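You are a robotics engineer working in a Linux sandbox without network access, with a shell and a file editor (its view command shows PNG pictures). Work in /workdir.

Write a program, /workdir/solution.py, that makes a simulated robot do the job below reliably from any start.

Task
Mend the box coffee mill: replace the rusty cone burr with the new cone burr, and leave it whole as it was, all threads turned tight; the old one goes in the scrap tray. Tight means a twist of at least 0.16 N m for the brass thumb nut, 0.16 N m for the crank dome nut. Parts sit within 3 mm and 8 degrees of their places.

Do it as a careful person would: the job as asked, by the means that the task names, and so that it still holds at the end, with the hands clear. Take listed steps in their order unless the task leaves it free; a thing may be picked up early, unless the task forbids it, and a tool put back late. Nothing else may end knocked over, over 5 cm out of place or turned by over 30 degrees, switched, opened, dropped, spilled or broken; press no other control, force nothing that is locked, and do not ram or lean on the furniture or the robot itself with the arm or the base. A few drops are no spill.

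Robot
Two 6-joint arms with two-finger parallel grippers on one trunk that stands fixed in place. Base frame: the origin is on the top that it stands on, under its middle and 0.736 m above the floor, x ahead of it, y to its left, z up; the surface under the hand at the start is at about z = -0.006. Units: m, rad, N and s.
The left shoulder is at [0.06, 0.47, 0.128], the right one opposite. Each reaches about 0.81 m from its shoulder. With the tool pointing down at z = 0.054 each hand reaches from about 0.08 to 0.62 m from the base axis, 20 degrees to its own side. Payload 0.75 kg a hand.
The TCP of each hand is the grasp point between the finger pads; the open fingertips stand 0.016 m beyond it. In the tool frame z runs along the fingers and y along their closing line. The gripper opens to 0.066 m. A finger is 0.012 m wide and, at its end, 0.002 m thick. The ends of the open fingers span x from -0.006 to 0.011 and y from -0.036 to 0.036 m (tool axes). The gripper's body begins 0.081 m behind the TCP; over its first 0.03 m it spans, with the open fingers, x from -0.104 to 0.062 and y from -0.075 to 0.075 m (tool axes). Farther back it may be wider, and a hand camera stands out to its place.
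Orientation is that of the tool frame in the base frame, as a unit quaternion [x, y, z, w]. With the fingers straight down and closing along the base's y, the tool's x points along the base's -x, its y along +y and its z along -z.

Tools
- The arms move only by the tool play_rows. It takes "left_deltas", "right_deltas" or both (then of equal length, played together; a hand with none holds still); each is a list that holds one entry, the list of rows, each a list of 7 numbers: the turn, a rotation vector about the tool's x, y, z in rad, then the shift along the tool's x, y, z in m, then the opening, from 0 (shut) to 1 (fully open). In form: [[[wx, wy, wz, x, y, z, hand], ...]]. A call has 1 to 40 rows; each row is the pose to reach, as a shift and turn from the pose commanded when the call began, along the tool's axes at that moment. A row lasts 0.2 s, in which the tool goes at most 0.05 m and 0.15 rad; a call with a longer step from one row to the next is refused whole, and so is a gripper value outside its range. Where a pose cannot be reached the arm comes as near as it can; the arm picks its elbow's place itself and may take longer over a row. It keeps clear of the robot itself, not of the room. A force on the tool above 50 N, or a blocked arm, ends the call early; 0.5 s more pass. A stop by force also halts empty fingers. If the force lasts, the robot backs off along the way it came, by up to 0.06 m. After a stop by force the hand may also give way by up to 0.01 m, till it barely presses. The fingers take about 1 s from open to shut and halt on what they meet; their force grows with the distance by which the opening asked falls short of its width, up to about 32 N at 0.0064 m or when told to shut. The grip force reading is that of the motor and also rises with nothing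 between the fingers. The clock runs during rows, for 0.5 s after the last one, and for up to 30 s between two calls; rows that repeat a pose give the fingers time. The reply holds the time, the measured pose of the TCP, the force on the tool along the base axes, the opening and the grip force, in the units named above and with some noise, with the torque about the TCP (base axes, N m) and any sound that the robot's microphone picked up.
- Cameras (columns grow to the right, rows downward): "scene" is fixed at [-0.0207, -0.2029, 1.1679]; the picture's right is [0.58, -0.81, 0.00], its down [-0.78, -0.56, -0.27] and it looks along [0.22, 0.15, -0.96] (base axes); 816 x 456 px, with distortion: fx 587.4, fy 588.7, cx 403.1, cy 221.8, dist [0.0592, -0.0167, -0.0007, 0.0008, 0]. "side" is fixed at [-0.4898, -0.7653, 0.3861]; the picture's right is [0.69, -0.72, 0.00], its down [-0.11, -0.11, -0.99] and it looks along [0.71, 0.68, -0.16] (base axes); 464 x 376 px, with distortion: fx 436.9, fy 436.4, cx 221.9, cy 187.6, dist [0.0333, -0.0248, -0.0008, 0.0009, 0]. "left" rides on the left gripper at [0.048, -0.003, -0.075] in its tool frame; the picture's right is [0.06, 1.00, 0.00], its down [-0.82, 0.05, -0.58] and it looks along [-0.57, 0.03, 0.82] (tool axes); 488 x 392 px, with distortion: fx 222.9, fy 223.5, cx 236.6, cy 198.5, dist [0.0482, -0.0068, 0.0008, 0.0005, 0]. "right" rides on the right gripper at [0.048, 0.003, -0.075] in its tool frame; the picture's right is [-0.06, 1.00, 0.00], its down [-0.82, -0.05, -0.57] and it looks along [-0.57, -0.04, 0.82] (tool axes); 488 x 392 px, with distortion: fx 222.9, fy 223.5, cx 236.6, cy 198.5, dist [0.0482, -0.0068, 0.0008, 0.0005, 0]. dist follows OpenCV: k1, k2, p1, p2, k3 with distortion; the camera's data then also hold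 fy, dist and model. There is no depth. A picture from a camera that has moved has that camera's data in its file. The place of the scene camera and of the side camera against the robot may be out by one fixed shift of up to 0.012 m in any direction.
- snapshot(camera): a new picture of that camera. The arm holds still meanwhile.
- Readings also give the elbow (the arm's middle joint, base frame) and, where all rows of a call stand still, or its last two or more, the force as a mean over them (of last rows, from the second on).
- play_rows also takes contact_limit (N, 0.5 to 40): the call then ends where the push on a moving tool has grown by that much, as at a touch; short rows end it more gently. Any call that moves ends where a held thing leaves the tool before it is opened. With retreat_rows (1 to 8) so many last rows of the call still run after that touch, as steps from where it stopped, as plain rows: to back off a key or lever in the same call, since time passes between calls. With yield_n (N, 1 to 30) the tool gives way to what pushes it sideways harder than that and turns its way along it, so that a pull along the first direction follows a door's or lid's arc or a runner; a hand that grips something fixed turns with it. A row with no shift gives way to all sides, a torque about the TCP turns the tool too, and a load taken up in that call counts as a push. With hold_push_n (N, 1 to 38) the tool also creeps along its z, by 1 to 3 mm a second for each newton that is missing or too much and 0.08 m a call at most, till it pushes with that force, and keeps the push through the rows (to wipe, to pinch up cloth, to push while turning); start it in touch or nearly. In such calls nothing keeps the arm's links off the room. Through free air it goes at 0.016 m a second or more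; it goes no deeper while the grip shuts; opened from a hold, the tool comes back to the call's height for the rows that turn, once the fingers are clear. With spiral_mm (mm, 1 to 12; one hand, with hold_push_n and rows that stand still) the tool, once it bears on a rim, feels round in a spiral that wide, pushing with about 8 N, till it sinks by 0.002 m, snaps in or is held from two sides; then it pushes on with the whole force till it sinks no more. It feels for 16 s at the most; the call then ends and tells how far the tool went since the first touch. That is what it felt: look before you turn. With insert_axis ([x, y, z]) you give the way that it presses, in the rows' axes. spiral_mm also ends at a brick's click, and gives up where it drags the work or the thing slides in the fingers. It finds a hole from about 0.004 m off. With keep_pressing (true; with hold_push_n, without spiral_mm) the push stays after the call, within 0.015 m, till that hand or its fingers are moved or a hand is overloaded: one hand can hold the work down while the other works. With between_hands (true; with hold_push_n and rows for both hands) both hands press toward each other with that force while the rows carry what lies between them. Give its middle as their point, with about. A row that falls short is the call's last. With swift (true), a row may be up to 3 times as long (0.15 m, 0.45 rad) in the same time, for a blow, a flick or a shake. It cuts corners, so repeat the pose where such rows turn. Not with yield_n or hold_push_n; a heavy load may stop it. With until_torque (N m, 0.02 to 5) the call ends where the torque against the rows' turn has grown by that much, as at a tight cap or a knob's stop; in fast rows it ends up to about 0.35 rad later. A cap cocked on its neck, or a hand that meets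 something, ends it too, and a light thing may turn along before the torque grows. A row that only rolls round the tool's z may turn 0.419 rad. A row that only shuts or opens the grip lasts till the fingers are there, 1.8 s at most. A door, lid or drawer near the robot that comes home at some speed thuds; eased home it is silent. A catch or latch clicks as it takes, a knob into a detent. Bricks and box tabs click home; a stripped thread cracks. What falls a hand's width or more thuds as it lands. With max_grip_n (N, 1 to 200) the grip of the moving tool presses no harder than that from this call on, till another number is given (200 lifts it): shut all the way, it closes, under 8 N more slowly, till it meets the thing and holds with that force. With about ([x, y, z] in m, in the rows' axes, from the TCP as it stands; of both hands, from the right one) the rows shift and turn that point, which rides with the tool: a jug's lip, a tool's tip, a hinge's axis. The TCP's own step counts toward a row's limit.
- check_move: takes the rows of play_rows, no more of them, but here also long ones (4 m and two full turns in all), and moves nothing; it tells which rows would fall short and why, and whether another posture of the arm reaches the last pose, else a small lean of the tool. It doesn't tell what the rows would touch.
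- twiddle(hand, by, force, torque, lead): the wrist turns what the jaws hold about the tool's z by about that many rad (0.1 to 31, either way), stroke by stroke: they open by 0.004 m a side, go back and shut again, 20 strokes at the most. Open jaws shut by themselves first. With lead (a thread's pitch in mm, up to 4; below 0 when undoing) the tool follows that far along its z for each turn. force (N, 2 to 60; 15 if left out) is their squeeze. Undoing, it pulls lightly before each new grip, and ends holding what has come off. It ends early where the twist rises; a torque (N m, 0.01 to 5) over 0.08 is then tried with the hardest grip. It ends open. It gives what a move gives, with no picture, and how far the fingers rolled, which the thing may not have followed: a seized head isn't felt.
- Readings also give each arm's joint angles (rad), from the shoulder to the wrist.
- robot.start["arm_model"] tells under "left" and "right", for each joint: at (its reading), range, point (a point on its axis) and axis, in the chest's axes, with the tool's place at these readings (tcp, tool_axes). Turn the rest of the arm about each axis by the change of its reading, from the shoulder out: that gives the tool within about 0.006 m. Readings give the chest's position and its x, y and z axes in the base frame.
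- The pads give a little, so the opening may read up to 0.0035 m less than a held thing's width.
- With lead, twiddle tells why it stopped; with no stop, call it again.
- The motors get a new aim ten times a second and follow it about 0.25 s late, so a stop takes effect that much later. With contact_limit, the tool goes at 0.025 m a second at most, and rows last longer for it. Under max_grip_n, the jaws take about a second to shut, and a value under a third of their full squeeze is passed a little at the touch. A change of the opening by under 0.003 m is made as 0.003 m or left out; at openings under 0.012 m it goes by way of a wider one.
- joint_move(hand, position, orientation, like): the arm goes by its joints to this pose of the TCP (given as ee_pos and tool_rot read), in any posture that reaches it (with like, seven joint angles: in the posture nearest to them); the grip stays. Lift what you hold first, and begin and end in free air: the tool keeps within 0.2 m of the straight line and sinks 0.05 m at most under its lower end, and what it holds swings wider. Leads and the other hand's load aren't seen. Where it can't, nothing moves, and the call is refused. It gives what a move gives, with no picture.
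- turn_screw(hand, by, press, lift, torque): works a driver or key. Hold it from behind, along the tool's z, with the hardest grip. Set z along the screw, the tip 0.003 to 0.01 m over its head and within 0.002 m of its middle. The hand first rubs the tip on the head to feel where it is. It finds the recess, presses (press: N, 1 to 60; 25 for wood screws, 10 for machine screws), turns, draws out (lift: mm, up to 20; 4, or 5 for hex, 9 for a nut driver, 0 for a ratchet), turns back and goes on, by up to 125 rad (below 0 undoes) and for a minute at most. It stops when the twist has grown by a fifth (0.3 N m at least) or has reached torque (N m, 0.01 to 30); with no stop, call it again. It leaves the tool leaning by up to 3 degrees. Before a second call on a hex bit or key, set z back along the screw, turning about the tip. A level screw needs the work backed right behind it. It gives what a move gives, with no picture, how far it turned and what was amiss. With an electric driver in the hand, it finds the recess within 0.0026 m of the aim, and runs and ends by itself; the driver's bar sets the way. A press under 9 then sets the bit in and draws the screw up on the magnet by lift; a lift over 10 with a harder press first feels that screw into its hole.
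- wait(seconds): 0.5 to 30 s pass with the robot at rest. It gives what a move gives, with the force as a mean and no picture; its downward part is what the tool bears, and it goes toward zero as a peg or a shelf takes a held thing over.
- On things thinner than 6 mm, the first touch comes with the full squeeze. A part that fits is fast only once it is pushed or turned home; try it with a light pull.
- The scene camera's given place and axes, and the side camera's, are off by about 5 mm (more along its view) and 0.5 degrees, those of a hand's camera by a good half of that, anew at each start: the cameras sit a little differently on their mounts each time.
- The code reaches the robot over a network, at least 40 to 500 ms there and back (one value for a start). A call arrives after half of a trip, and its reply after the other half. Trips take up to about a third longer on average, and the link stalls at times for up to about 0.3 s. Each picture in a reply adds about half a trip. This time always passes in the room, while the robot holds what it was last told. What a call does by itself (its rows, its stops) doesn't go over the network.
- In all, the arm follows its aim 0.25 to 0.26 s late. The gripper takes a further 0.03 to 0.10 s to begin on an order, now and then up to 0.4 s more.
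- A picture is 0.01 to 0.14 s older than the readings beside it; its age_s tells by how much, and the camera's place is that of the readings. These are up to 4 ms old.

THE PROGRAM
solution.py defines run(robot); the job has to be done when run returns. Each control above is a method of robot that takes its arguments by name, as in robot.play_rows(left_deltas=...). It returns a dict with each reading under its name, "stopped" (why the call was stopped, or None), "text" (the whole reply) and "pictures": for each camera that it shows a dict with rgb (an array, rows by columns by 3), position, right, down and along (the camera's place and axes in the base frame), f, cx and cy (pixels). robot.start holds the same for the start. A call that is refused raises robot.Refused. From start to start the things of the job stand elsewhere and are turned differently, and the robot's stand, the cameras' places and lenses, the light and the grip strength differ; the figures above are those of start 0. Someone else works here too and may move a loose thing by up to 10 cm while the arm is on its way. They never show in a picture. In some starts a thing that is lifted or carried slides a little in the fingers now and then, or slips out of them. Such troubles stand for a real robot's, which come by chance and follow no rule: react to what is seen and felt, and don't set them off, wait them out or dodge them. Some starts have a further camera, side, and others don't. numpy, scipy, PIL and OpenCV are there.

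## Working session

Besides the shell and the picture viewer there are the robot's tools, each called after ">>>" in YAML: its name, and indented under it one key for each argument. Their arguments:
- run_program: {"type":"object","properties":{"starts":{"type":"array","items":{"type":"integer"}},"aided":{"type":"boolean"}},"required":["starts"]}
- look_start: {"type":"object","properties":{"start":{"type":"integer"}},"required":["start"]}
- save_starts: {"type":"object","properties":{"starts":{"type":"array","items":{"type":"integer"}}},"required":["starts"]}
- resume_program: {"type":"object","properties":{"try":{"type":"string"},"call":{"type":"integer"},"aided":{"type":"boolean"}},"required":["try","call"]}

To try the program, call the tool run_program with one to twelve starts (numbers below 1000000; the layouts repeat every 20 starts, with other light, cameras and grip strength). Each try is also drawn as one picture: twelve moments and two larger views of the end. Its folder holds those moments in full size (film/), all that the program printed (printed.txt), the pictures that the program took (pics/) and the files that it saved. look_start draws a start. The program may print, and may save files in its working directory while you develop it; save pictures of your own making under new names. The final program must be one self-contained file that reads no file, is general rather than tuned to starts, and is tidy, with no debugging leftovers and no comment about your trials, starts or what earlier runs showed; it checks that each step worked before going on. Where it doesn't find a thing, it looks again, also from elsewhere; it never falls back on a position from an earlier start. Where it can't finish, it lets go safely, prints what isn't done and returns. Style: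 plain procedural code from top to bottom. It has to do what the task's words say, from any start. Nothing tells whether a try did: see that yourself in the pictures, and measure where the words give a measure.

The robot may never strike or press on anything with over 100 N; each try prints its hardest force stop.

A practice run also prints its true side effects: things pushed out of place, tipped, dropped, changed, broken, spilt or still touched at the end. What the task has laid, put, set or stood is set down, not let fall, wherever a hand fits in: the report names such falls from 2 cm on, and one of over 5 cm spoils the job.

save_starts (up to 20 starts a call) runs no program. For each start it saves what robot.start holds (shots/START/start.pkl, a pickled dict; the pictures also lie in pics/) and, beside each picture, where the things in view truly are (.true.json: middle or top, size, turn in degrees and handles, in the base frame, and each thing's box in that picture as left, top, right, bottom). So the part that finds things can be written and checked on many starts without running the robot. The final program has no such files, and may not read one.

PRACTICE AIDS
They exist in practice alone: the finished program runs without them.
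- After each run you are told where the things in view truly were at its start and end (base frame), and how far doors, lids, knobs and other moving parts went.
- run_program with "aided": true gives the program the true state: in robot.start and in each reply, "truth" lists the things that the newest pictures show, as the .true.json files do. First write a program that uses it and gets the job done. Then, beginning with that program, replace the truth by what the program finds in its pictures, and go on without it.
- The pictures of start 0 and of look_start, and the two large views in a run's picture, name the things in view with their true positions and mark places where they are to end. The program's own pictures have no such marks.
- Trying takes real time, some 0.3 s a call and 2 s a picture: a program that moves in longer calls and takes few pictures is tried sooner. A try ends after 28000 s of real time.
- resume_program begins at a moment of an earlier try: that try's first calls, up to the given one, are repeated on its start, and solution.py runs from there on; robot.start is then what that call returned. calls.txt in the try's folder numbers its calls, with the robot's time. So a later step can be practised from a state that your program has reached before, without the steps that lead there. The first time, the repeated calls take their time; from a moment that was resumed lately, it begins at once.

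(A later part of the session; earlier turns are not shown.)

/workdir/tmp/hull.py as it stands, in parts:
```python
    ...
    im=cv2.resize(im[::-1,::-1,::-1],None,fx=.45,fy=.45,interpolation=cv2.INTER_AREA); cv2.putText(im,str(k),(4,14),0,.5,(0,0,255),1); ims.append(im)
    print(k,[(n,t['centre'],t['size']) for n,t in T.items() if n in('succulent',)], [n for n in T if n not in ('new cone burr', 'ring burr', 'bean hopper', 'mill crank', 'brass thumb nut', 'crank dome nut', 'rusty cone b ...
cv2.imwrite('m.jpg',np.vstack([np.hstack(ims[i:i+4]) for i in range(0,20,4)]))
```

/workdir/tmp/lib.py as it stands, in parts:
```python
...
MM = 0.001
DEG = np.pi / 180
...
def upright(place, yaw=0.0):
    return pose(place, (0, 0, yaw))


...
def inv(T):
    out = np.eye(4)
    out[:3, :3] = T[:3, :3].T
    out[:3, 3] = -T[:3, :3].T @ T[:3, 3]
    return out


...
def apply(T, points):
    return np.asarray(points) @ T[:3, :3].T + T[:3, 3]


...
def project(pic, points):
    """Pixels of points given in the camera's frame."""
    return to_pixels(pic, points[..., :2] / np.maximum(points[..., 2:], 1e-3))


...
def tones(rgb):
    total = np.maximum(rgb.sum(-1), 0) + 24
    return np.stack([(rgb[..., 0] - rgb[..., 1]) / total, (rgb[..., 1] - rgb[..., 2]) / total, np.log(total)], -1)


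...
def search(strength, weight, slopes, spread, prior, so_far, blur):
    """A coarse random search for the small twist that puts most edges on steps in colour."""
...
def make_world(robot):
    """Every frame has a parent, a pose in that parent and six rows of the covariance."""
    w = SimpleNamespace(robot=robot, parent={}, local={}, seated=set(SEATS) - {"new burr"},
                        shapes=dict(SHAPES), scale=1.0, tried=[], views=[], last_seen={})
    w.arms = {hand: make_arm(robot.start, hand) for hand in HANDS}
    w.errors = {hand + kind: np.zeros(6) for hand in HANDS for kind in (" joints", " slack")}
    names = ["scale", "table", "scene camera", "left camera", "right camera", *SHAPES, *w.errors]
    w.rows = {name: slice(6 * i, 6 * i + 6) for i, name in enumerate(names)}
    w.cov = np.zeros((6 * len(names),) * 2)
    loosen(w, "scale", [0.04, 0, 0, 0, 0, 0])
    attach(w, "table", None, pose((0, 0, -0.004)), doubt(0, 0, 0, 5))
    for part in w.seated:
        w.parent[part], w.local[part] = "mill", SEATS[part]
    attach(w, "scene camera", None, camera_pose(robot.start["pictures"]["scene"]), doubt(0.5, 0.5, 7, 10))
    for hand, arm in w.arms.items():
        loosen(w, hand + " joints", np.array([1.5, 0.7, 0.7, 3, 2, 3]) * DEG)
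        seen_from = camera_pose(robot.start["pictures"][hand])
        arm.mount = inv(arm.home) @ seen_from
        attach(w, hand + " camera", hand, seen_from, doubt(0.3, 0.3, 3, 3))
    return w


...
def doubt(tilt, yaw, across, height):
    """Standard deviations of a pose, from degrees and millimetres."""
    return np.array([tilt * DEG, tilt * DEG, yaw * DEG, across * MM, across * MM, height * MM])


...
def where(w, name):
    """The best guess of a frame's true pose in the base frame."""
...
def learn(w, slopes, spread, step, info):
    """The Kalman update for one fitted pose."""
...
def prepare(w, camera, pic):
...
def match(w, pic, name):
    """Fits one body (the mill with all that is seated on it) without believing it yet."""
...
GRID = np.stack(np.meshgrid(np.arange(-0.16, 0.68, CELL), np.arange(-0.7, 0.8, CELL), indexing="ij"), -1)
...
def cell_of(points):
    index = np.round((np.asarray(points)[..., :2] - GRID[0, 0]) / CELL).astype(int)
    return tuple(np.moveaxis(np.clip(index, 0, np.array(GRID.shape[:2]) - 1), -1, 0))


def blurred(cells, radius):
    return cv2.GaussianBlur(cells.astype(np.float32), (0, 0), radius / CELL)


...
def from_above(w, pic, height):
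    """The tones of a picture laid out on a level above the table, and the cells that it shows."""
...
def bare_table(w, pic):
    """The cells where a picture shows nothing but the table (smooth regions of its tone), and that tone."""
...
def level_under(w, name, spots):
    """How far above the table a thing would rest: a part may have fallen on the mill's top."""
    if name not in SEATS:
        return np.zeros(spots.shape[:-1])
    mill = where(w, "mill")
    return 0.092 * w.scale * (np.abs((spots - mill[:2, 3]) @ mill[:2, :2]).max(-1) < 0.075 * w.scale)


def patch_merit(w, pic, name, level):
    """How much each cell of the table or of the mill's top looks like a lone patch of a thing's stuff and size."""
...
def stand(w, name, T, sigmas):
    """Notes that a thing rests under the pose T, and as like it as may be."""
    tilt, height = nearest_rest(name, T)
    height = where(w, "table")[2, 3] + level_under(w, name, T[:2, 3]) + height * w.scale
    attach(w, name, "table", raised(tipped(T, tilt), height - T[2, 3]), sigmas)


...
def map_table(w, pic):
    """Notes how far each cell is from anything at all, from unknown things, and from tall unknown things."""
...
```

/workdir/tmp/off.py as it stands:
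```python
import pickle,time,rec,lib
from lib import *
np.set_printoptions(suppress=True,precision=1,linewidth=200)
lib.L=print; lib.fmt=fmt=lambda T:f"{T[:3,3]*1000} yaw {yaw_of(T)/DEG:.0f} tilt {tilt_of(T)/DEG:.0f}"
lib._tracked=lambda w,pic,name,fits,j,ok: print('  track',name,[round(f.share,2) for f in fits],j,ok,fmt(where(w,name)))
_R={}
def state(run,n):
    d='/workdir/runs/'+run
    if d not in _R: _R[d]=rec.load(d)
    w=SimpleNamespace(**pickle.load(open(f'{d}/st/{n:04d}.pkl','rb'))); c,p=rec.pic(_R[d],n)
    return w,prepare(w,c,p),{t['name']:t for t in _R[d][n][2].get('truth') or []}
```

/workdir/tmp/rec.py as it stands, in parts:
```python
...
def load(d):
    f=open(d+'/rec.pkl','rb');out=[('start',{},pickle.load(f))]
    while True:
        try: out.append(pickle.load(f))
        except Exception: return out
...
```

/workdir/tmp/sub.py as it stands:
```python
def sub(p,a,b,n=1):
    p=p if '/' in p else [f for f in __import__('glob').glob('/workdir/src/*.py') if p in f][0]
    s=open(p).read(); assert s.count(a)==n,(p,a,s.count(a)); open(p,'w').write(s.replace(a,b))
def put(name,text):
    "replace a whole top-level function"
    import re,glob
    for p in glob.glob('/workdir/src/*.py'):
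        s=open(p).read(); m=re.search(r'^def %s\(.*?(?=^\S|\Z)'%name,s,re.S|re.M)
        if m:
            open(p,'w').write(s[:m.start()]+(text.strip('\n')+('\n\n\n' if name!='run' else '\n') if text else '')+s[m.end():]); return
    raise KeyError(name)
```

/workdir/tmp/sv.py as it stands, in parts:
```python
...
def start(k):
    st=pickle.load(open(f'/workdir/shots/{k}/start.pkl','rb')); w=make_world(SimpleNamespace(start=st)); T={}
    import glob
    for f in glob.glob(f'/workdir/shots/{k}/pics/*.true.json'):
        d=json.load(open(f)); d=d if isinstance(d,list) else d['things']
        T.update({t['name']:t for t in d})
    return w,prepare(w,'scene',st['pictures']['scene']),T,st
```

```bash
cd /workdir; grep -E "new burr|lies|plan" runs/046_start90/log.txt | awk -F'[ []' '$2<=500' | grep -v ">>" | sed 's/  */ /g' | cut -c1-140 | head -40; echo; awk -F'[ []' '$2>=700 && $2<=755' runs/046_start89/log.txt | grep -E "see . crank|spiral" | sed "s/  */ /g; s/{'spiral.*\]} p/SPIRAL p/; s/!{.*touch'//" | cut -c1-160
```

```text
[30 125s] sighting new burr 0.27 [ 163.2 -291.4 14.3] yaw 27.0 lean [ 25.3 -50. ] FLIP
[32 136s] see r new burr NO 0.38 chi 0.2 [ 175.9 -313.7 15.7] yaw -165.1 lean [-14.4 54.2] FLIP 
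[32 136s] see r new burr NO 0.34 chi 1.2 [ 154.7 -259.3 15.7] yaw 104.3 lean [54.2 14.4] FLIP 
[32 136s] sighting new burr 0.23 [ 160.5 -264.5 -0.7] yaw 0.0 lean [0. 0.]
[35 152s] see r new burr NO 0.36 chi 0.4 [ 153.5 -268.9 15.7] yaw 111.6 lean [52. 20.9] FLIP 
[35 152s] see r new burr NO 0.27 chi 1.5 [ 178. -322.2 15.7] yaw -166.1 lean [-13.4 54.4] FLIP 
[35 152s] sighting new burr 0.21 [ 217.4 -246.6 15.2] yaw 107.3 lean [53.5 16.8] FLIP
[37 164s] see r new burr NO 0.29 chi 0.6 [ 238.5 -231.5 15.7] yaw 9.1 lean [ 9.8 -55.2] FLIP 
[37 164s] see r new burr NO 0.24 chi 2.5 [ 167.3 -263.1 15.7] yaw 114.9 lean [50.9 23.4] FLIP 
[37 164s] sighting new burr 0.19 [ 228.2 -292.3 14.8] yaw 88.6 lean [56. -1.4] FLIP
[39 173s] see r new burr NO 0.33 chi 0.1 [ 245.1 -280.4 15.7] yaw 16.4 lean [ 16.5 -53.6] FLIP 
[39 173s] see r new burr NO 0.16 chi 3.5 [ 232.8 -298.3 15.7] yaw 91.0 lean [56. 1.1] FLIP 
[42 192s] sighting new burr 0.25 [ 191.1 -290.4 14.8] yaw -47.3 lean [-41.2 -38. ] FLIP
[45 208s] see r new burr NO 0.40 chi 0.9 [ 154.6 -258.3 15.7] yaw 103.3 lean [54.6 12.8] FLIP 
[45 208s] see r new burr NO 0.29 chi 1.3 [ 174.7 -282.5 15.7] yaw 6.3 lean [ 6.4 -55.7] FLIP 
[45 208s] sighting new burr 0.23 [ 248.5 -233.3 15. ] yaw -77.3 lean [-54.7 -12.2] FLIP
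[47 217s] see r new burr NO 0.37 chi 0.3 [ 246.3 -234.5 15.7] yaw -75.9 lean [-54.4 -13.6] FLIP 
[47 217s] see r new burr NO 0.38 chi 0.3 [ 246.8 -235.7 15.7] yaw -76.4 lean [-54.5 -13.1] FLIP 
[47 217s] sighting new burr 0.18 [ 230.6 -282.2 14.1] yaw 74.8 lean [ 54.1 -14.7] FLIP
[49 227s] see r new burr OK 0.40 chi 0.5 [ 155.3 -265.7 14.9] yaw 121.1 lean [48.3 28.4] FLIP 
[51 239s] lies [ 174.3 -250.6 17.3] yaw 0.7 lean [ 1.3 -56.1] FLIP 1.00 view -60 30 []
[53 248s] lies [ 175.3 -272.2 16.4] yaw -166.7 lean [-12.8 54.6] FLIP 1.11 view -0 30 []
[55 257s] lies [ 169.4 -272.1 14.1] yaw -157.3 lean [-22. 51.6] FLIP 1.11 view -60 30 []
[57 266s] lies [ 174.7 -271.4 16.2] yaw -167.7 lean [-11.9 54.8] FLIP 1.07 view -0 30 []
[59 276s] lies [ 155.6 -252.6 14.2] yaw 105.0 lean [54.1 14.5] FLIP 1.06 view -80 30 []
[59 276s] see r new burr OK 0.40 chi 0.7 [ 155.5 -251.4 14.3] yaw 104.8 lean [54.2 14.3] FLIP 
[62 286s] plan dome nut table left cost 7.8 other 16.2 heading -47 lean 0 (array([1.4, 0.5, 1. , 0. , 1.7, 0.5]), np.float64(0.0))
[140 498s] plan crank table left cost 11.0 other 20.1 heading 13 lean 0 (array([ 1.4, 0.5, 1.1, -0.1, 1.6, 1.6]), np.float64(0.0))
[167 550s] plan near thumb nut table left cost 20.1 other 26.1 heading 13 lean 0 (array([1.5, 0.3, 1.5, 0. , 1.4, 1.7]), np.float64(0.0))
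[243 762s] plan far thumb nut table left cost 14.4 other 18.5 heading -48 lean 0 (array([1.3, 0.7, 0.8, 0. , 1.7, 0.4]), np.float64(0.0))
[323 960s] plan hopper table right cost 23.7 other 37.3 heading 60 lean 24 (array([1.2, 0.1, 1.7, 0.2, 0.9, 0.1]), np.float64(0.0))
[354 1021s] plan ring burr table left cost 16.3 other 23.6 heading -79 lean 10 (array([ 1.4, 0.4, 1.5, 0. , 1.2, -0. ]), np.float64(0.0))
[385 1076s] plan rusty burr tray left cost 14.2 other 25.9 heading -79 lean 0 (array([ 1.4, 0.5, 1.2, -0. , 1.5, -0. ]), np.float64(0.0))
[415 1147s] plan rusty burr tray left cost 16.6 other 25.4 heading -79 lean 10 (array([ 1.4, 0.4, 1.4, -0. , 1.2, -0. ]), np.float64(0.0))
[447 1205s] plan new burr table left cost 304.9 other 399.4 heading 22 lean 102 (array([ 1.4, 1.1, 0.6, -0.1, 0.7, 1.9]), np.float64(0.19198
[449 1220s] see l new burr OK 0.35 chi 3.1 [ 157.1 -258.2 13. ] yaw 104.5 lean [54.3 14. ] FLIP 
[451 1221s] see l new burr OK 0.32 chi 1.1 [ 157.1 -259.2 13. ] yaw 104.7 lean [54.2 14.2] FLIP 
[466 1258s] see r new burr NO 0.36 chi 0.6 [ 158. -271.2 11.2] yaw 113.4 lean [51.3 22.6] FLIP 
[466 1258s] see r new burr NO 0.36 chi 0.6 [ 158. -272.3 11.2] yaw 115.5 lean [50.7 23.9] FLIP 
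[468 1267s] sighting new burr 0.24 [ 169. -311.3 -5. ] yaw 0.0 lean [0. 0.]

[701 1470s] see r crank OK 0.68 chi 1.1 [ 341.5 -525. -9.5] yaw -148.5 lean [0. 0.] 
[703 1472s] see r crank OK 0.57 chi 1.1 [ 341.7 -525. -9.5] yaw -147.7 lean [0. 0.] 
[707 1476s] see r crank OK 0.58 chi 0.9 [ 341.6 -524.9 -9.8] yaw -147.4 lean [0. 0.] 
[710 1479s] see r crank OK 0.74 chi 4.3 [ 339.2 -525.5 -7.6] yaw -147.9 lean [2.8 2. ] 
[712 1487s] see r crank OK 0.50 chi 0.7 rel 0.1d [ 1.8 1.2 43.2] tilt 0.7 
[714 1489s] see r crank OK 0.46 chi 0.5 rel -0.4d [-1.6 -0.2 31.3] tilt 0.2 
[716 1490s] see r crank OK 0.47 chi 0.3 rel 0.1d [ 0.6 0.4 30.7] tilt 0.4 
[718 1492s] see r crank OK 0.47 chi 0.2 rel 0.1d [ 0.2 -0.5 30.5] tilt 0.5 
[719 1513s] . play_rows r 2 [0. 0. 0. 0. 0. 0.] SPIRAL p [177.4 -81.3 175.2] F [-1.7, -2.7, 10.2] Tz -0.04 w 0.0205 q6 0.663 : [-0.0063, -0.002, 0.0]}
[720 1513s] see r crank OK 0.36 chi 1.0 rel 0.3d [-7.8 -4.6 0.7] tilt 0.4 
[723 1517s] see r crank OK JUMP(0.42) 0.51 chi 1.0 [ 0.7 -5.5 -0.2 0.8 0.1 0.5] rel -0.2d [-1.3 -0. 30.2] tilt 5.6 
[725 1518s] see r crank OK 0.53 chi 0.9 rel 0.2d [ 0.4 1.8 30.9] tilt 0.3 
[727 1520s] see r crank OK 0.50 chi 0.4 rel 0.1d [-0.2 0.9 30.6] tilt 0.5 
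[729 1521s] see r crank OK 0.52 chi 0.3 rel 0.1d [ 0.3 0. 30.6] tilt 0.9 
[730 1533s] . play_rows r 2 [0. 0. 0. 0. 0. 0.] SPIRAL p [178.4 -71.5 198.1] F [-2.1, -0.6, 7.0] Tz -0.06 w 0.0205 q6 0.695 : [-0.0061, 0.0068, -0.0002]}
[731 1533s] see r crank OK 0.55 chi 0.4 rel 0.9d [-6.6 5.9 24.7] tilt 0.4 
[734 1536s] see r crank OK 0.54 chi 0.2 rel -0.3d [ 0.9 -0.6 29. ] tilt 0.2 
[736 1538s] see r crank OK 0.52 chi 0.1 rel -0.1d [-0.4 -1.2 29. ] tilt 0.2 
[738 1539s] see r crank OK 0.50 chi 0.1 rel 0.1d [-0.8 -1.2 29.3] tilt 0.1 
[740 1541s] see r crank OK 0.50 chi 0.3 rel 0.1d [-0. 0.4 30.1] tilt 0.5 
[741 1556s] . play_rows r 2 [0. 0. 0. 0. 0. 0.] SPIRAL p [181.8 -67.6 177.6] F [0.0, -0.2, 2.1] Tz 0.0 w 0.0205 q6 0.698 !{'stopped': 'stopped in row 2 (right h
[742 1556s] see r crank OK 0.48 chi 0.2 rel 0.9d [-4.4 9.7 4.8] tilt 2.7 
[745 1559s] see r crank OK 0.53 chi 0.2 rel -0.2d [-0. 0.2 31.9] tilt 0.2 
[747 1574s] . play_rows r 2 [0. 0. 0. 0. 0. 0.] SPIRAL p [196.1 -81.9 196.6] F [0.5, 2.9, 0.9] Tz 0.0 w 0.0205 q6 0.653 : [0.0103, -0.0057, -0.0019]}
[748 1574s] see r crank OK JUMP(0.54) 0.63 chi 0.7 [-1.8 1.9 -1. 1. 0.6 1.1] rel -1.0d [ 9.9 -6.1 24.6] tilt 3.3 
[751 1577s] see r crank OK 0.54 chi 0.3 rel -0.0d [ 0.1 -0.5 31.3] tilt 0.2 
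[753 1589s] . play_rows r 2 [0. 0. 0. 0. 0. 0.] SPIRAL p [191.8 -83.3 186.4] F [0.7, 2.7, 2.5] Tz -0.02 w 0.0205 q6 0.646 !{'stopped': 'stopped in row 2 (right 
[754 1589s] see r crank OK 0.59 chi 0.8 rel 0.2d [ 6.3 -7.1 14.3] tilt 0.8 
```

```bash
cd /workdir; for r in 033 045 046; do for d in runs/${r}_*; do echo -n "${d: -2} "; awk '/>> (get_past_ledge|feel_for_pin)/{printf " %s-%s:", substr($5,1,1),substr($6,1,3)} /BEAR/{printf "b"} /spiral_mm/{printf "s"}' $d/log.txt; echo; done; done; python3 - <<'E'
import cv2,glob,numpy as np
d='/workdir/runs/046_start90/ov/'
a=cv2.imread(glob.glob(d+'0030_*')[0]); print(a.shape)
b=[cv2.resize(cv2.imread(glob.glob(d+f'{n:04d}_*')[0]),(544,437)) for n in (42,49,59)]
cv2.imwrite('/workdir/tmp/m.jpg',np.vstack([a,np.hstack(b)]))
E
```

```text
40  l-new:bbbbbbb l-hop:bbbbbbb l-nea:s r-far:s l-cra:ss l-dom:s
41  r-new:bbbbbbb l-hop:bbbbb l-nea:s r-far:s l-cra:s r-dom:s
42  r-new:bbbbbbbb l-hop:bbbb l-nea:s r-far:s l-cra:s l-dom:s
43  r-new:bbbbbbbbbbbbbb l-hop:bbbb l-nea:s r-far:s l-cra:s l-dom:s
45  r-new:bbbbbbbbbbbbbbbbbbbbbbb l-hop:bbb l-nea:s r-far:s l-cra:s l-dom:s
46  l-new:bbbbbbbbbbbbbbbb l-hop:bbbb l-nea:ss
47  r-new:bbbbbbbbbbbbbbbbbbb l-hop:bbbb r-nea:s r-far:s l-cra:s r-dom:s
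51  r-new:bbbb l-hop:bbbbb r-nea:s r-far:s l-cra:s l-dom:s
66  l-new:bbbbb l-hop:bbbb l-nea:s l-far:s l-cra:s l-dom:s
69  r-new:bbbbbb l-hop:bbb l-nea:s r-far:s r-cra:s r-dom:s
72  l-new:bbbbbbbbbbbbbbbbbb l-hop:bbbbbbb l-nea:s r-far:s l-cra:s l-dom:s
73  r-new:bbbbbbbbbbbbbbb l-hop:bbbbb l-nea:s r-far:s l-cra:s l-dom:s
74  r-new:bbbbbb l-hop:bbbb l-nea:s r-far:s l-cra:s l-dom:s
75  r-new:bbbbbbbbbbbbbbbbbbbbb l-hop:bbb l-nea:s r-far:s l-cra:s l-dom:s
77  r-new:bbbbbbbbbbbbbbbb r-hop:bbbb l-nea:s r-far:s l-cra:s l-dom:s
78  r-new:bbbbbb l-hop:bbb l-nea:s r-far:s l-cra:s r-dom:s
80  l-new:bbbb l-hop:bbbbb l-nea:s r-far:s
81  r-new:bbbbbbbbbbbb l-hop:bb l-nea:s r-far:s l-cra:s r-dom:s
82  r-new:bbbb l-hop:bbb l-nea:s r-far:s l-cra:s r-dom:s
83  r-new:bbbbbbbbbbbbbbbb l-hop:bbbbbb l-nea:ss r-far:s l-cra:s l-dom:s
84  l-new:bbbbbbb l-hop:bbbb l-nea:s r-far:s l-cra:s l-dom:s
85  r-new:bbbbbbbbbbbbbbbbbbbb l-hop:bbb l-nea:s l-far:s l-cra:s l-dom:s
86  l-new:bbbbbbbbbbbbbbbb l-hop:bbbb r-nea:s l-far:s l-cra:s l-dom:s
87  r-new:bbbbbbbbbbbbbbbbbb l-hop:bbb l-nea:s r-far:s r-cra:ss r-cra:s r-dom:ss
88  r-new:bbbbbbbbb r-hop:bbbb l-nea:s r-far:s r-cra:s r-dom:s
89  r-new:bbbbbbbbbbbbbbbbbbbbbbbbbb r-hop:bbbbb r-nea:s r-far:ss r-cra:sssss r-cra:s r-dom:s
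90  l-new:bbbbbbbbbbbbbbbbbbbbbb r-hop:bbbb l-nea:s l-far:s l-cra:s l-dom:s
91  r-new:bbbbbbb l-hop:bbb r-nea:s r-far:s l-cra:s l-dom:s
(912, 1632, 3)
```

View /workdir/tmp/m.jpg

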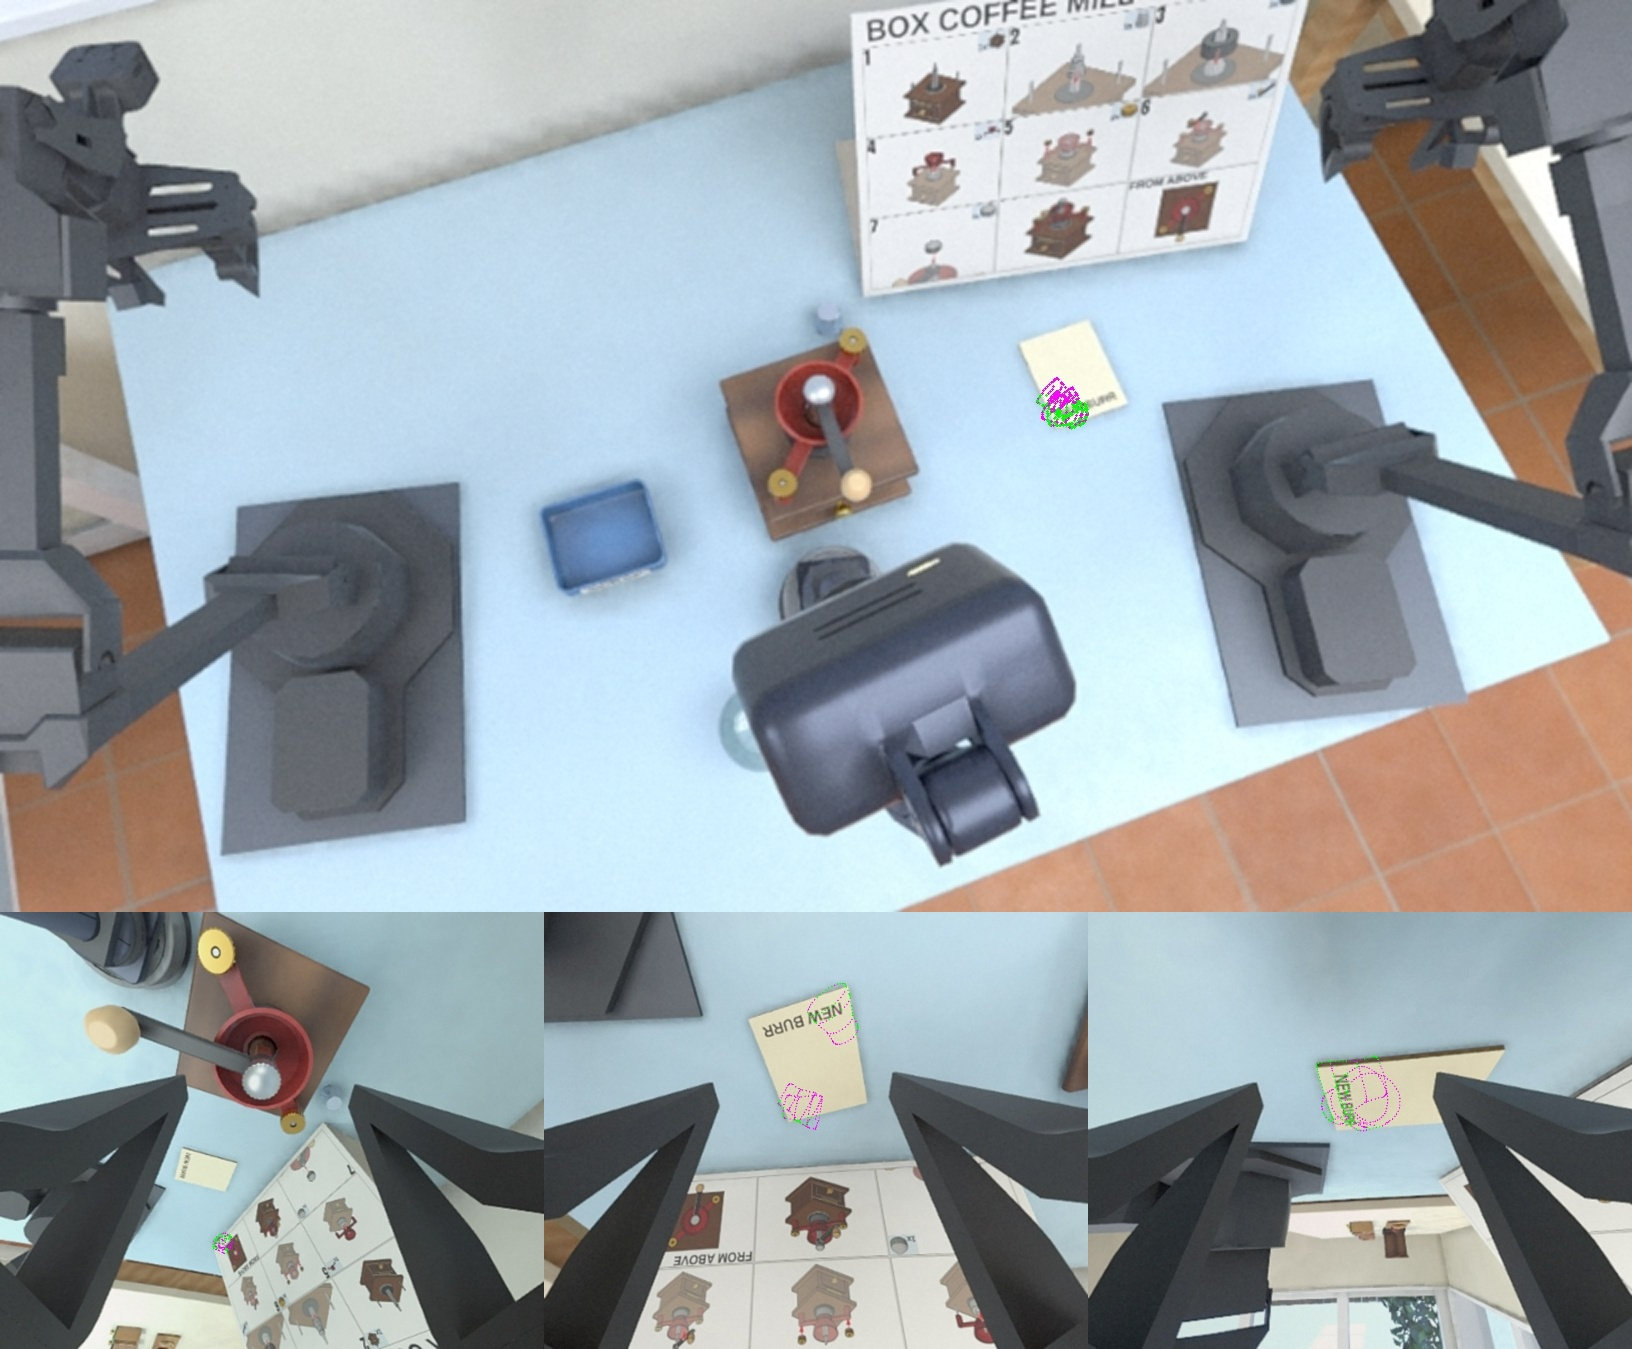

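>>> save_starts:
  starts: [500,501,502,503,504,505,506,507,508,509,510,511,512,513,514,515,516,517,518,519]

```text
shots/500: start.pkl, pics/000_scene.true.json, pics/000_right.true.json, pics/000_left.true.json, pics/000_side.true.json
shots/501: start.pkl, pics/000_scene.true.json, pics/000_right.true.json, pics/000_left.true.json, pics/000_side.true.json
shots/502: start.pkl, pics/000_scene.true.json, pics/000_right.true.json, pics/000_left.true.json, pics/000_side.true.json
shots/503: start.pkl, pics/000_scene.true.json, pics/000_right.true.json, pics/000_left.true.json, pics/000_side.true.json
shots/504: start.pkl, pics/000_scene.true.json, pics/000_right.true.json, pics/000_left.true.json, pics/000_side.true.json
shots/505: start.pkl, pics/000_scene.true.json, pics/000_right.true.json, pics/000_left.true.json, pics/000_side.true.json
shots/506: start.pkl, pics/000_scene.true.json, pics/000_right.true.json, pics/000_left.true.json, pics/000_side.true.json
shots/507: start.pkl, pics/000_scene.true.json, pics/000_right.true.json, pics/000_left.true.json, pics/000_side.true.json
shots/508: start.pkl, pics/000_scene.true.json, pics/000_right.true.json, pics/000_left.true.json, pics/000_side.true.json
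shots/509: start.pkl, pics/000_scene.true.json, pics/000_right.true.json, pics/000_left.true.json, pics/000_side.true.json
shots/510: start.pkl, pics/000_scene.true.json, pics/000_right.true.json, pics/000_left.true.json, pics/000_side.true.json
shots/511: start.pkl, pics/000_scene.true.json, pics/000_right.true.json, pics/000_left.true.json, pics/000_side.true.json
shots/512: start.pkl, pics/000_scene.true.json, pics/000_right.true.json, pics/000_left.true.json, pics/000_side.true.json
shots/513: start.pkl, pics/000_scene.true.json, pics/000_right.true.json, pics/000_left.true.json, pics/000_side.true.json
shots/514: start.pkl, pics/000_scene.true.json, pics/000_right.true.json, pics/000_left.true.json, pics/000_side.true.json
shots/515: start.pkl, pics/000_scene.true.json, pics/000_right.true.json, pics/000_left.true.json, pics/000_side.true.json
shots/516: start.pkl, pics/000_scene.true.json, pics/000_right.true.json, pics/000_left.true.json, pics/000_side.true.json
shots/517: start.pkl, pics/000_scene.true.json, pics/000_right.true.json, pics/000_left.true.json, pics/000_side.true.json
shots/518: start.pkl, pics/000_scene.true.json, pics/000_right.true.json, pics/000_left.true.json, pics/000_side.true.json
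shots/519: start.pkl, pics/000_scene.true.json, pics/000_right.true.json, pics/000_left.true.json, pics/000_side.true.json
```

>>> save_starts:
  starts: [520,521,522,523,524,525,526,527,528,529,530,531,532,533,534,535,536,537,538,539]

```text
shots/520: start.pkl, pics/000_scene.true.json, pics/000_right.true.json, pics/000_left.true.json, pics/000_side.true.json
shots/521: start.pkl, pics/000_scene.true.json, pics/000_right.true.json, pics/000_left.true.json, pics/000_side.true.json
shots/522: start.pkl, pics/000_scene.true.json, pics/000_right.true.json, pics/000_left.true.json, pics/000_side.true.json
shots/523: start.pkl, pics/000_scene.true.json, pics/000_right.true.json, pics/000_left.true.json, pics/000_side.true.json
shots/524: start.pkl, pics/000_scene.true.json, pics/000_right.true.json, pics/000_left.true.json, pics/000_side.true.json
shots/525: start.pkl, pics/000_scene.true.json, pics/000_right.true.json, pics/000_left.true.json, pics/000_side.true.json
shots/526: start.pkl, pics/000_scene.true.json, pics/000_right.true.json, pics/000_left.true.json, pics/000_side.true.json
shots/527: start.pkl, pics/000_scene.true.json, pics/000_right.true.json, pics/000_left.true.json, pics/000_side.true.json
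shots/528: start.pkl, pics/000_scene.true.json, pics/000_right.true.json, pics/000_left.true.json, pics/000_side.true.json
shots/529: start.pkl, pics/000_scene.true.json, pics/000_right.true.json, pics/000_left.true.json, pics/000_side.true.json
shots/530: start.pkl, pics/000_scene.true.json, pics/000_right.true.json, pics/000_left.true.json, pics/000_side.true.json
shots/531: start.pkl, pics/000_scene.true.json, pics/000_right.true.json, pics/000_left.true.json, pics/000_side.true.json
shots/532: start.pkl, pics/000_scene.true.json, pics/000_right.true.json, pics/000_left.true.json, pics/000_side.true.json
shots/533: start.pkl, pics/000_scene.true.json, pics/000_right.true.json, pics/000_left.true.json, pics/000_side.true.json
shots/534: start.pkl, pics/000_scene.true.json, pics/000_right.true.json, pics/000_left.true.json, pics/000_side.true.json
shots/535: start.pkl, pics/000_scene.true.json, pics/000_right.true.json, pics/000_left.true.json, pics/000_side.true.json
shots/536: start.pkl, pics/000_scene.true.json, pics/000_right.true.json, pics/000_left.true.json, pics/000_side.true.json
shots/537: start.pkl, pics/000_scene.true.json, pics/000_right.true.json, pics/000_left.true.json, pics/000_side.true.json
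shots/538: start.pkl, pics/000_scene.true.json, pics/000_right.true.json, pics/000_left.true.json, pics/000_side.true.json
shots/539: start.pkl, pics/000_scene.true.json, pics/000_right.true.json, pics/000_left.true.json, pics/000_side.true.json
```

```bash
cd /workdir; ls shots | tr '\n' ' '; ls shots/0 shots/0/pics; head -c 500 shots/0/pics/*scene*.true.json; echo; for d in runs/04[56]_*; do echo -n "${d: -2}: "; awk '/>> find new burr/{f=1} /plan/{f=0} f&&/sighting new/{printf " S%s",$6} f&&/see . new burr/{printf " %s%s%s",$4,$7,$8; if(/FLIP/) printf "F"}' $d/log.txt | cut -c1-330; echo; done | grep .
```

```text
0 1 10 11 12 13 14 15 16 17 18 19 2 20 21 22 23 24 25 26 27 28 29 3 30 31 32 33 34 35 36 37 38 39 4 5 500 501 502 503 504 505 506 507 508 509 510 511 512 513 514 515 516 517 518 519 520 521 522 523 524 525 526 527 528 529 530 531 532 533 534 535 536 537 538 539 6 7 8 9 shots/0:
pics
start.pkl

shots/0/pics:
000_left.json
000_left.png
000_left.true.json
000_right.json
000_right.png
000_right.true.json
000_scene.json
000_scene.png
000_scene.true.json
000_side.json
000_side.png
000_side.true.json
{"time_s": 0.0, "things": [{"name": "new cone burr", "centre": [0.144, -0.113, 0.011], "size": [0.033, 0.033, 0.033], "yaw": 177.0, "tilt": 0, "foot_top_z": [-0.006, 0.027], "box": [404, 280, 420, 298]}, {"name": "ring burr", "centre": [0.165, 0.066, 0.107], "size": [0.055, 0.055, 0.023], "yaw": -86.0, "tilt": 0, "foot_top_z": [0.096, 0.119], "box": [336, 209, 355, 232]}, {"name": "bean hopper", "centre": [0.165, 0.066, 0.127], "size": [0.179, 0.082, 0.069], "yaw": -41.0, "tilt": 0, "foot_top_z"
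66:  S0.42 lOK0.64 sOK0.53 lOK0.56 lOK0.41
69:  S0.42 rOK0.49 sOK0.46
72:  S0.36 rOK0.53 sOK0.64
73:  S0.55 rOK0.54 sOK0.69
74:  S0.50 rOK0.43 sOK0.55
75:  S0.55 rOK0.44 sOK0.59
77:  S0.59 rOK0.50 sOK0.67
78:  S0.44 rOK0.53 sOK0.52
80:  S0.45 rOK0.46 sOK0.59
81:  S0.54 rOK0.54 sOK0.69
82:  S0.48 rOK0.47 sOK0.54 rOK0.50 rOK0.45
83:  S0.22 rOK0.44 sOK0.49
84:  S0.45 lOK0.61 sOK0.59
85:  S0.32 rOK0.61 sOK0.40
86:  S0.56 lOK0.59 sOK0.64
87:  S0.46 rOK0.45 sOK0.51
88:  S0.69 rOK0.48 sOK0.81
89:  S0.73 rOK0.41 sOK0.80
90:  S0.27 rNO0.38F rNO0.34F S0.23 rNO0.36F rNO0.27F S0.21 rNO0.29F rNO0.24F S0.19 rNO0.33F rNO0.16F S0.25 rNO0.40F rNO0.29F S0.23 rNO0.37F rNO0.38F S0.18 rOK0.40F rOK0.40F rNO0.36F rNO0.36F S0.24 rNO0.30F rNO0.35F S0.22 lOK0.60 lOK0.51 sOK0.41
91:  S0.47 rOK0.51 sOK0.61
```

```bash
cd /workdir/tmp; export OMP_NUM_THREADS=1; cat > bench.py <<'E'
from off import *
import json,glob,os
def shot(s):
    st=pickle.load(open(f'../shots/{s}/start.pkl','rb')); T={t['name']:t for t in json.load(open(f'../shots/{s}/pics/000_scene.true.json'))['things']}
    w=make_world(SimpleNamespace(start=st)); pic=prepare(w,'scene',st['pictures']['scene'])
    h=T['bean hopper']; w.scale=h['size'][0]/0.169
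    for name,at in (('mill',upright(h['centre'],(h['yaw']+45)*DEG)),('tray',upright(T['scrap top']['centre'],T['scrap top']['yaw']*DEG))):
        stand(w,name,at,doubt(0,2,3,0)); m=match(w,pic,name)
        if m.share>.25: learn(w,*m.update)
    return w,pic,T
if __name__=='__main__':
    S={s:shot(s) for s in sorted(map(int,os.listdir('../shots')))}
    pickle.dump(S,open('shots.pkl','wb'))
E
cat > e3.py <<'E'
from off import *
S=pickle.load(open('shots.pkl','rb')); tiles=[]; A=[];B=[];U=[]
for s,(w,pic,T) in S.items():
    if 'new cone burr' not in T: print(s,'not in view'); continue
    bare,usual=bare_table(w,pic)
    def mean(n):
        l,t,r,b=T[n]['box']; c=np.round(project(pic,apply(inv(where(w,'scene camera')),T[n]['centre']))).astype(int); u,v=(l+r)//2,(t+b)//2
        return tones(pic['soft'][v-4:v+5,u-4:u+5]).reshape(-1,3).mean(0),u,v
    a,u,v=mean('new cone burr'); A.append(a); U.append(usual); B.append(mean('burr card')[0])
    tiles.append(cv2.putText(cv2.resize(cv2.getRectSubPix(pic['rgb'][...,::-1].copy(),(64,64),(u,v)),(128,128),interpolation=cv2.INTER_CUBIC),str(s),(2,12),0,.45,(0,0,0)))
A,B,U=map(np.array,(A,B,U)); np.set_printoptions(precision=3)
for n,X in (('usual',U),('burr-usual',A-U),('card-usual',B-U),('burr-.6',A-U*(.6,.6,1)),('card-.6',B-U*(.6,.6,1))): print(n,X.mean(0),X.std(0),X.min(0),X.max(0))
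tiles+=[tiles[0]*0]*(84-len(tiles)); cv2.imwrite('m.jpg',np.vstack([np.hstack(tiles[i:i+12]) for i in range(0,84,12)]))
E
python3 bench.py && python3 e3.py
```

```text
Traceback (most recent call last):
  File "/workdir/tmp/bench.py", line 12, in <module>
    S={s:shot(s) for s in sorted(map(int,os.listdir('../shots')))}
         ~~~~^^^
  File "/workdir/tmp/bench.py", line 7, in shot
    for name,at in (('mill',upright(h['centre'],(h['yaw']+45)*DEG)),('tray',upright(T['scrap top']['centre'],T['scrap top']['yaw']*DEG))):
                                                                                    ~^^^^^^^^^^^^^
KeyError: 'scrap top'
```

View /workdir/tmp/m.jpg

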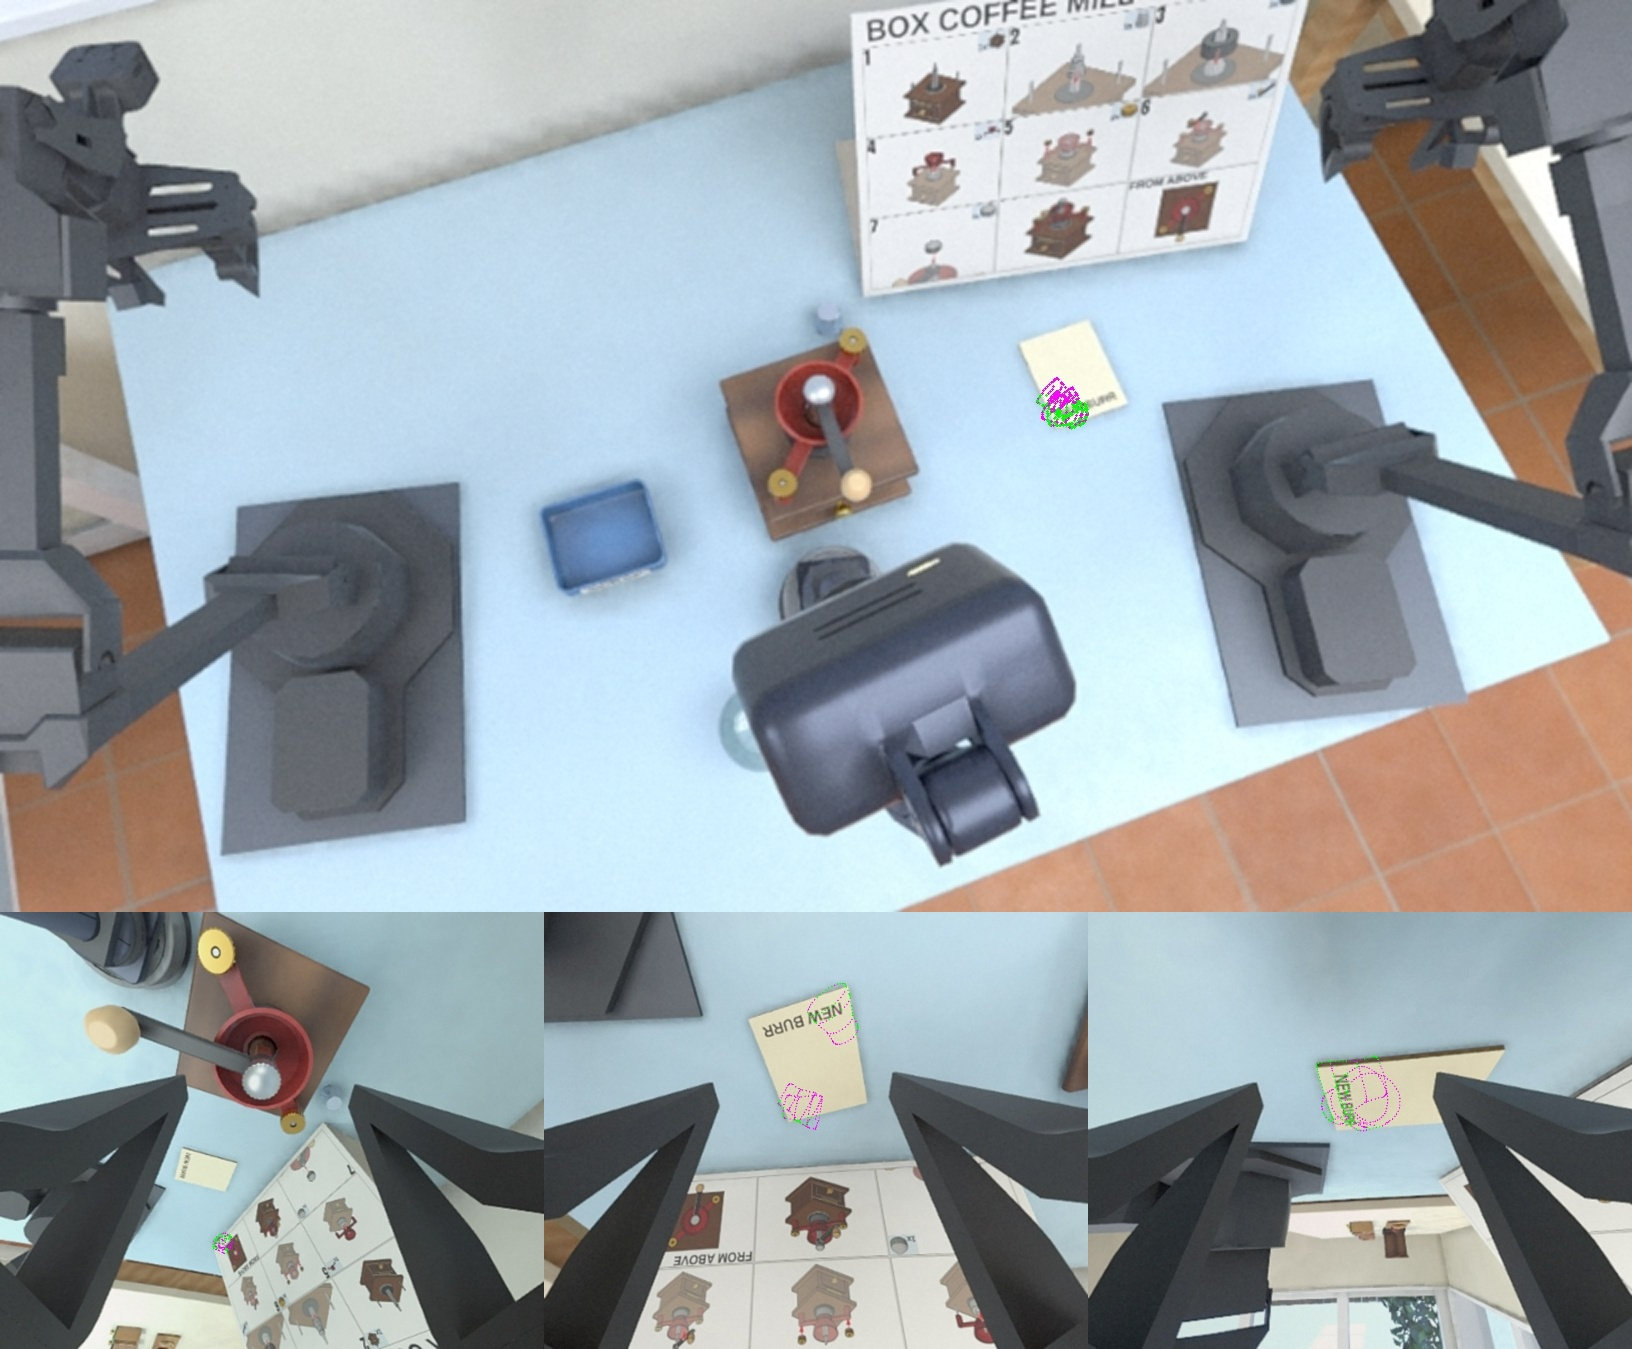

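```bash
cd /workdir/tmp; export OMP_NUM_THREADS=1; python3 - <<'E'
from sub import *
sub('./bench.py',"""    for name,at in (('mill',upright(h['centre'],(h['yaw']+45)*DEG)),('tray',upright(T['scrap top']['centre'],T['scrap top']['yaw']*DEG))):
""","""    for name,t,d in (('mill',h,45),('tray',T.get('scrap top'),0)):
        if t is None: continue
        at=upright(t['centre'],(t['yaw']+d)*DEG)
""")
sub('./e3.py',"B.append(mean('burr card')[0])","B.append(mean('burr card')[0] if 'burr card' in T else B[-1]-U[-2]+usual)")
E
python3 bench.py && python3 e3.py
```

```text
usual [-0.047 -0.047  6.297] [0.019 0.022 0.122] [-0.096 -0.11   6.03 ] [-0.011  0.015  6.581]
burr-usual [ 0.012  0.003 -0.189] [0.016 0.02  0.124] [-0.017 -0.052 -0.528] [0.058 0.061 0.123]
card-usual [0.05  0.074 0.119] [0.015 0.023 0.269] [ 0.018 -0.018 -1.035] [0.089 0.123 0.393]
burr-.6 [-0.007 -0.016 -0.189] [0.013 0.017 0.124] [-0.032 -0.057 -0.528] [0.034 0.043 0.123]
card-.6 [0.031 0.055 0.119] [0.013 0.019 0.269] [-0.002 -0.022 -1.035] [0.061 0.089 0.393]
```

```bash
cd /workdir/tmp; export OMP_NUM_THREADS=1; cat > close.py <<'E'
from off import *
import glob,re,off
C=[]
for d in sorted(glob.glob('../runs/04[56]_*')+glob.glob('../runs/033_*')):
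    run=d.split('/')[-1]; Ls=open(d+'/log.txt').read().splitlines()
    hits=[]
    for i,l in enumerate(Ls):
        if '>> confirm new burr' in l:
            m=next(re.search(r'^\[(\d+) .*see . new burr (OK|NO) +(\S+).*?\[([^\]]*)\] yaw',x) for x in Ls[i:] if re.search('see . new burr',x))
            if m: hits.append((int(m[1]),m[2],np.array([float(x) for x in m[4].split()])*MM))
    for n,ok,p in hits:
        w,pic,t=state(run,n); true=ok=='OK' and not (run=='046_start90' and p[1]<-.2)
        w.parent.pop('new burr',None)
        C.append((run,n,true,p,w,pic))
    if run=='046_start90': w,pic,t=state(run,42); C.append((run,42,True,np.array([.298,-.03,0]),w,pic))
    off._R.clear()
pickle.dump(C,open('close.pkl','wb')); print(len(C),sum(c[2] for c in C))
E
cat > e4.py <<'E'
from off import *
import sys
S=pickle.load(open('shots.pkl','rb')); C=pickle.load(open('close.pkl','rb'))
region = (np.linalg.norm(GRID, axis=2) > 0.06) & (GRID[..., 0] > -0.4 * np.abs(GRID[..., 1]))
def judge(w,pic,p,reg):
    m=patch_merit(w,pic,'new burr',0)*reg*(level_under(w,'new burr',GRID)==0); near=np.linalg.norm(GRID-p[:2],axis=2)<0.035
    o=np.unravel_index((m*~near).argmax(),m.shape)
    return (m*near).max(),m[o],GRID[o]*1000
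if 's' in sys.argv[1]:
  R=[]
  for s,(w,pic,T) in S.items():
    map_table(w,pic); R.append((s,*judge(w,pic,np.array(T['new cone burr']['centre']),region&~w.by_wall)))
  print('true',np.percentile([r[1] for r in R],[0,5,10,25,50])*100,'false',np.percentile([r[2] for r in R],[50,75,90,100])*100)
  for r in sorted(R,key=lambda r:r[1]/r[2])[:8]: print('  ',r[0],f'{r[1]:.2f} {r[2]:.2f}',r[3])
if 'c' in sys.argv[1]:
  R=[(run[-2:],n,t,*judge(w,pic,p,region&(np.linalg.norm(GRID-p[:2],axis=2)<0.13))) for run,n,t,p,w,pic in C]
  print('close true',*[f'{r[0]}:{r[3]:.2f}' for r in sorted(R,key=lambda r:r[3]) if r[2]])
  print('close false',*[f'{r[0]}:{x:.2f}' for x,r in sorted([(max(r[4],r[3]*(not r[2])),r) for r in R],key=lambda a:-a[0])[:14]])
E
python3 close.py; python3 e4.py s & python3 e4.py c; wait
```

```text
32 23
close true 90:0.21 82:0.39 83:0.49 72:0.68 90:0.72 91:0.78 66:0.82 86:0.86 87:0.87 84:0.87 77:0.87 75:0.88 74:0.89 82:0.90 73:0.90 78:0.90 85:0.90 66:0.91 69:0.91 89:0.92 80:0.92 81:0.93 88:0.93
close false 90:0.50 89:0.49 74:0.49 90:0.49 90:0.49 90:0.49 85:0.49 90:0.49 90:0.49 80:0.48 87:0.48 83:0.48 69:0.47 90:0.46
true [ 0.   1.9 17.1 58.4 79.6] false [48.9 49.6 50.6 56.6]
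   515 0.00 0.51 [ 274. -518.]
   39 0.00 0.46 [-160.  552.]
   533 0.01 0.50 [ 152. -258.]
   2 0.01 0.51 [ 380. -442.]
   33 0.02 0.49 [ 150. -266.]
   522 0.02 0.51 [ 158. -286.]
   31 0.03 0.47 [ 480. -494.]
   508 0.11 0.48 [ 312. -246.]
```

```bash
cd /workdir/tmp; export OMP_NUM_THREADS=1; cat > e5.py <<'E'
from off import *
import sys
S=pickle.load(open('shots.pkl','rb')); rows=[[],[],[]]
for s in map(int,sys.argv[1:]):
    w,pic,T=S[s]; tone,shown=from_above(w,pic,0); bare,usual=bare_table(w,pic); i,j=cell_of(T['new cone burr']['centre']); c=np.s_[i-40:i+40,j-40:j+40]
    st=np.linalg.norm(np.gradient(blurred(tone * (3, 3, 1), 2.5 * MM), axis=(0, 1)), axis=(0, 3))
    a=np.clip(128+(tone[c]-usual)[...,[1,2,0]]*(-900,250,900)+((tone[c]-usual)[...,2:])*(250,0,250),0,255).astype(np.uint8)
    for r,x in zip(rows,(a,np.dstack([bare[c]*255]*3),np.dstack([np.clip(st[c]*4000,0,255)]*3))): r.append(cv2.putText(cv2.resize(x.astype(np.uint8),(160,160)),str(s),(2,12),0,.45,(0,0,255)))
cv2.imwrite('m.jpg',np.vstack([np.hstack(r) for r in rows]))
E
python3 e5.py 515 39 533 2 33 522 31 508 10
```

```text
(no output)
```

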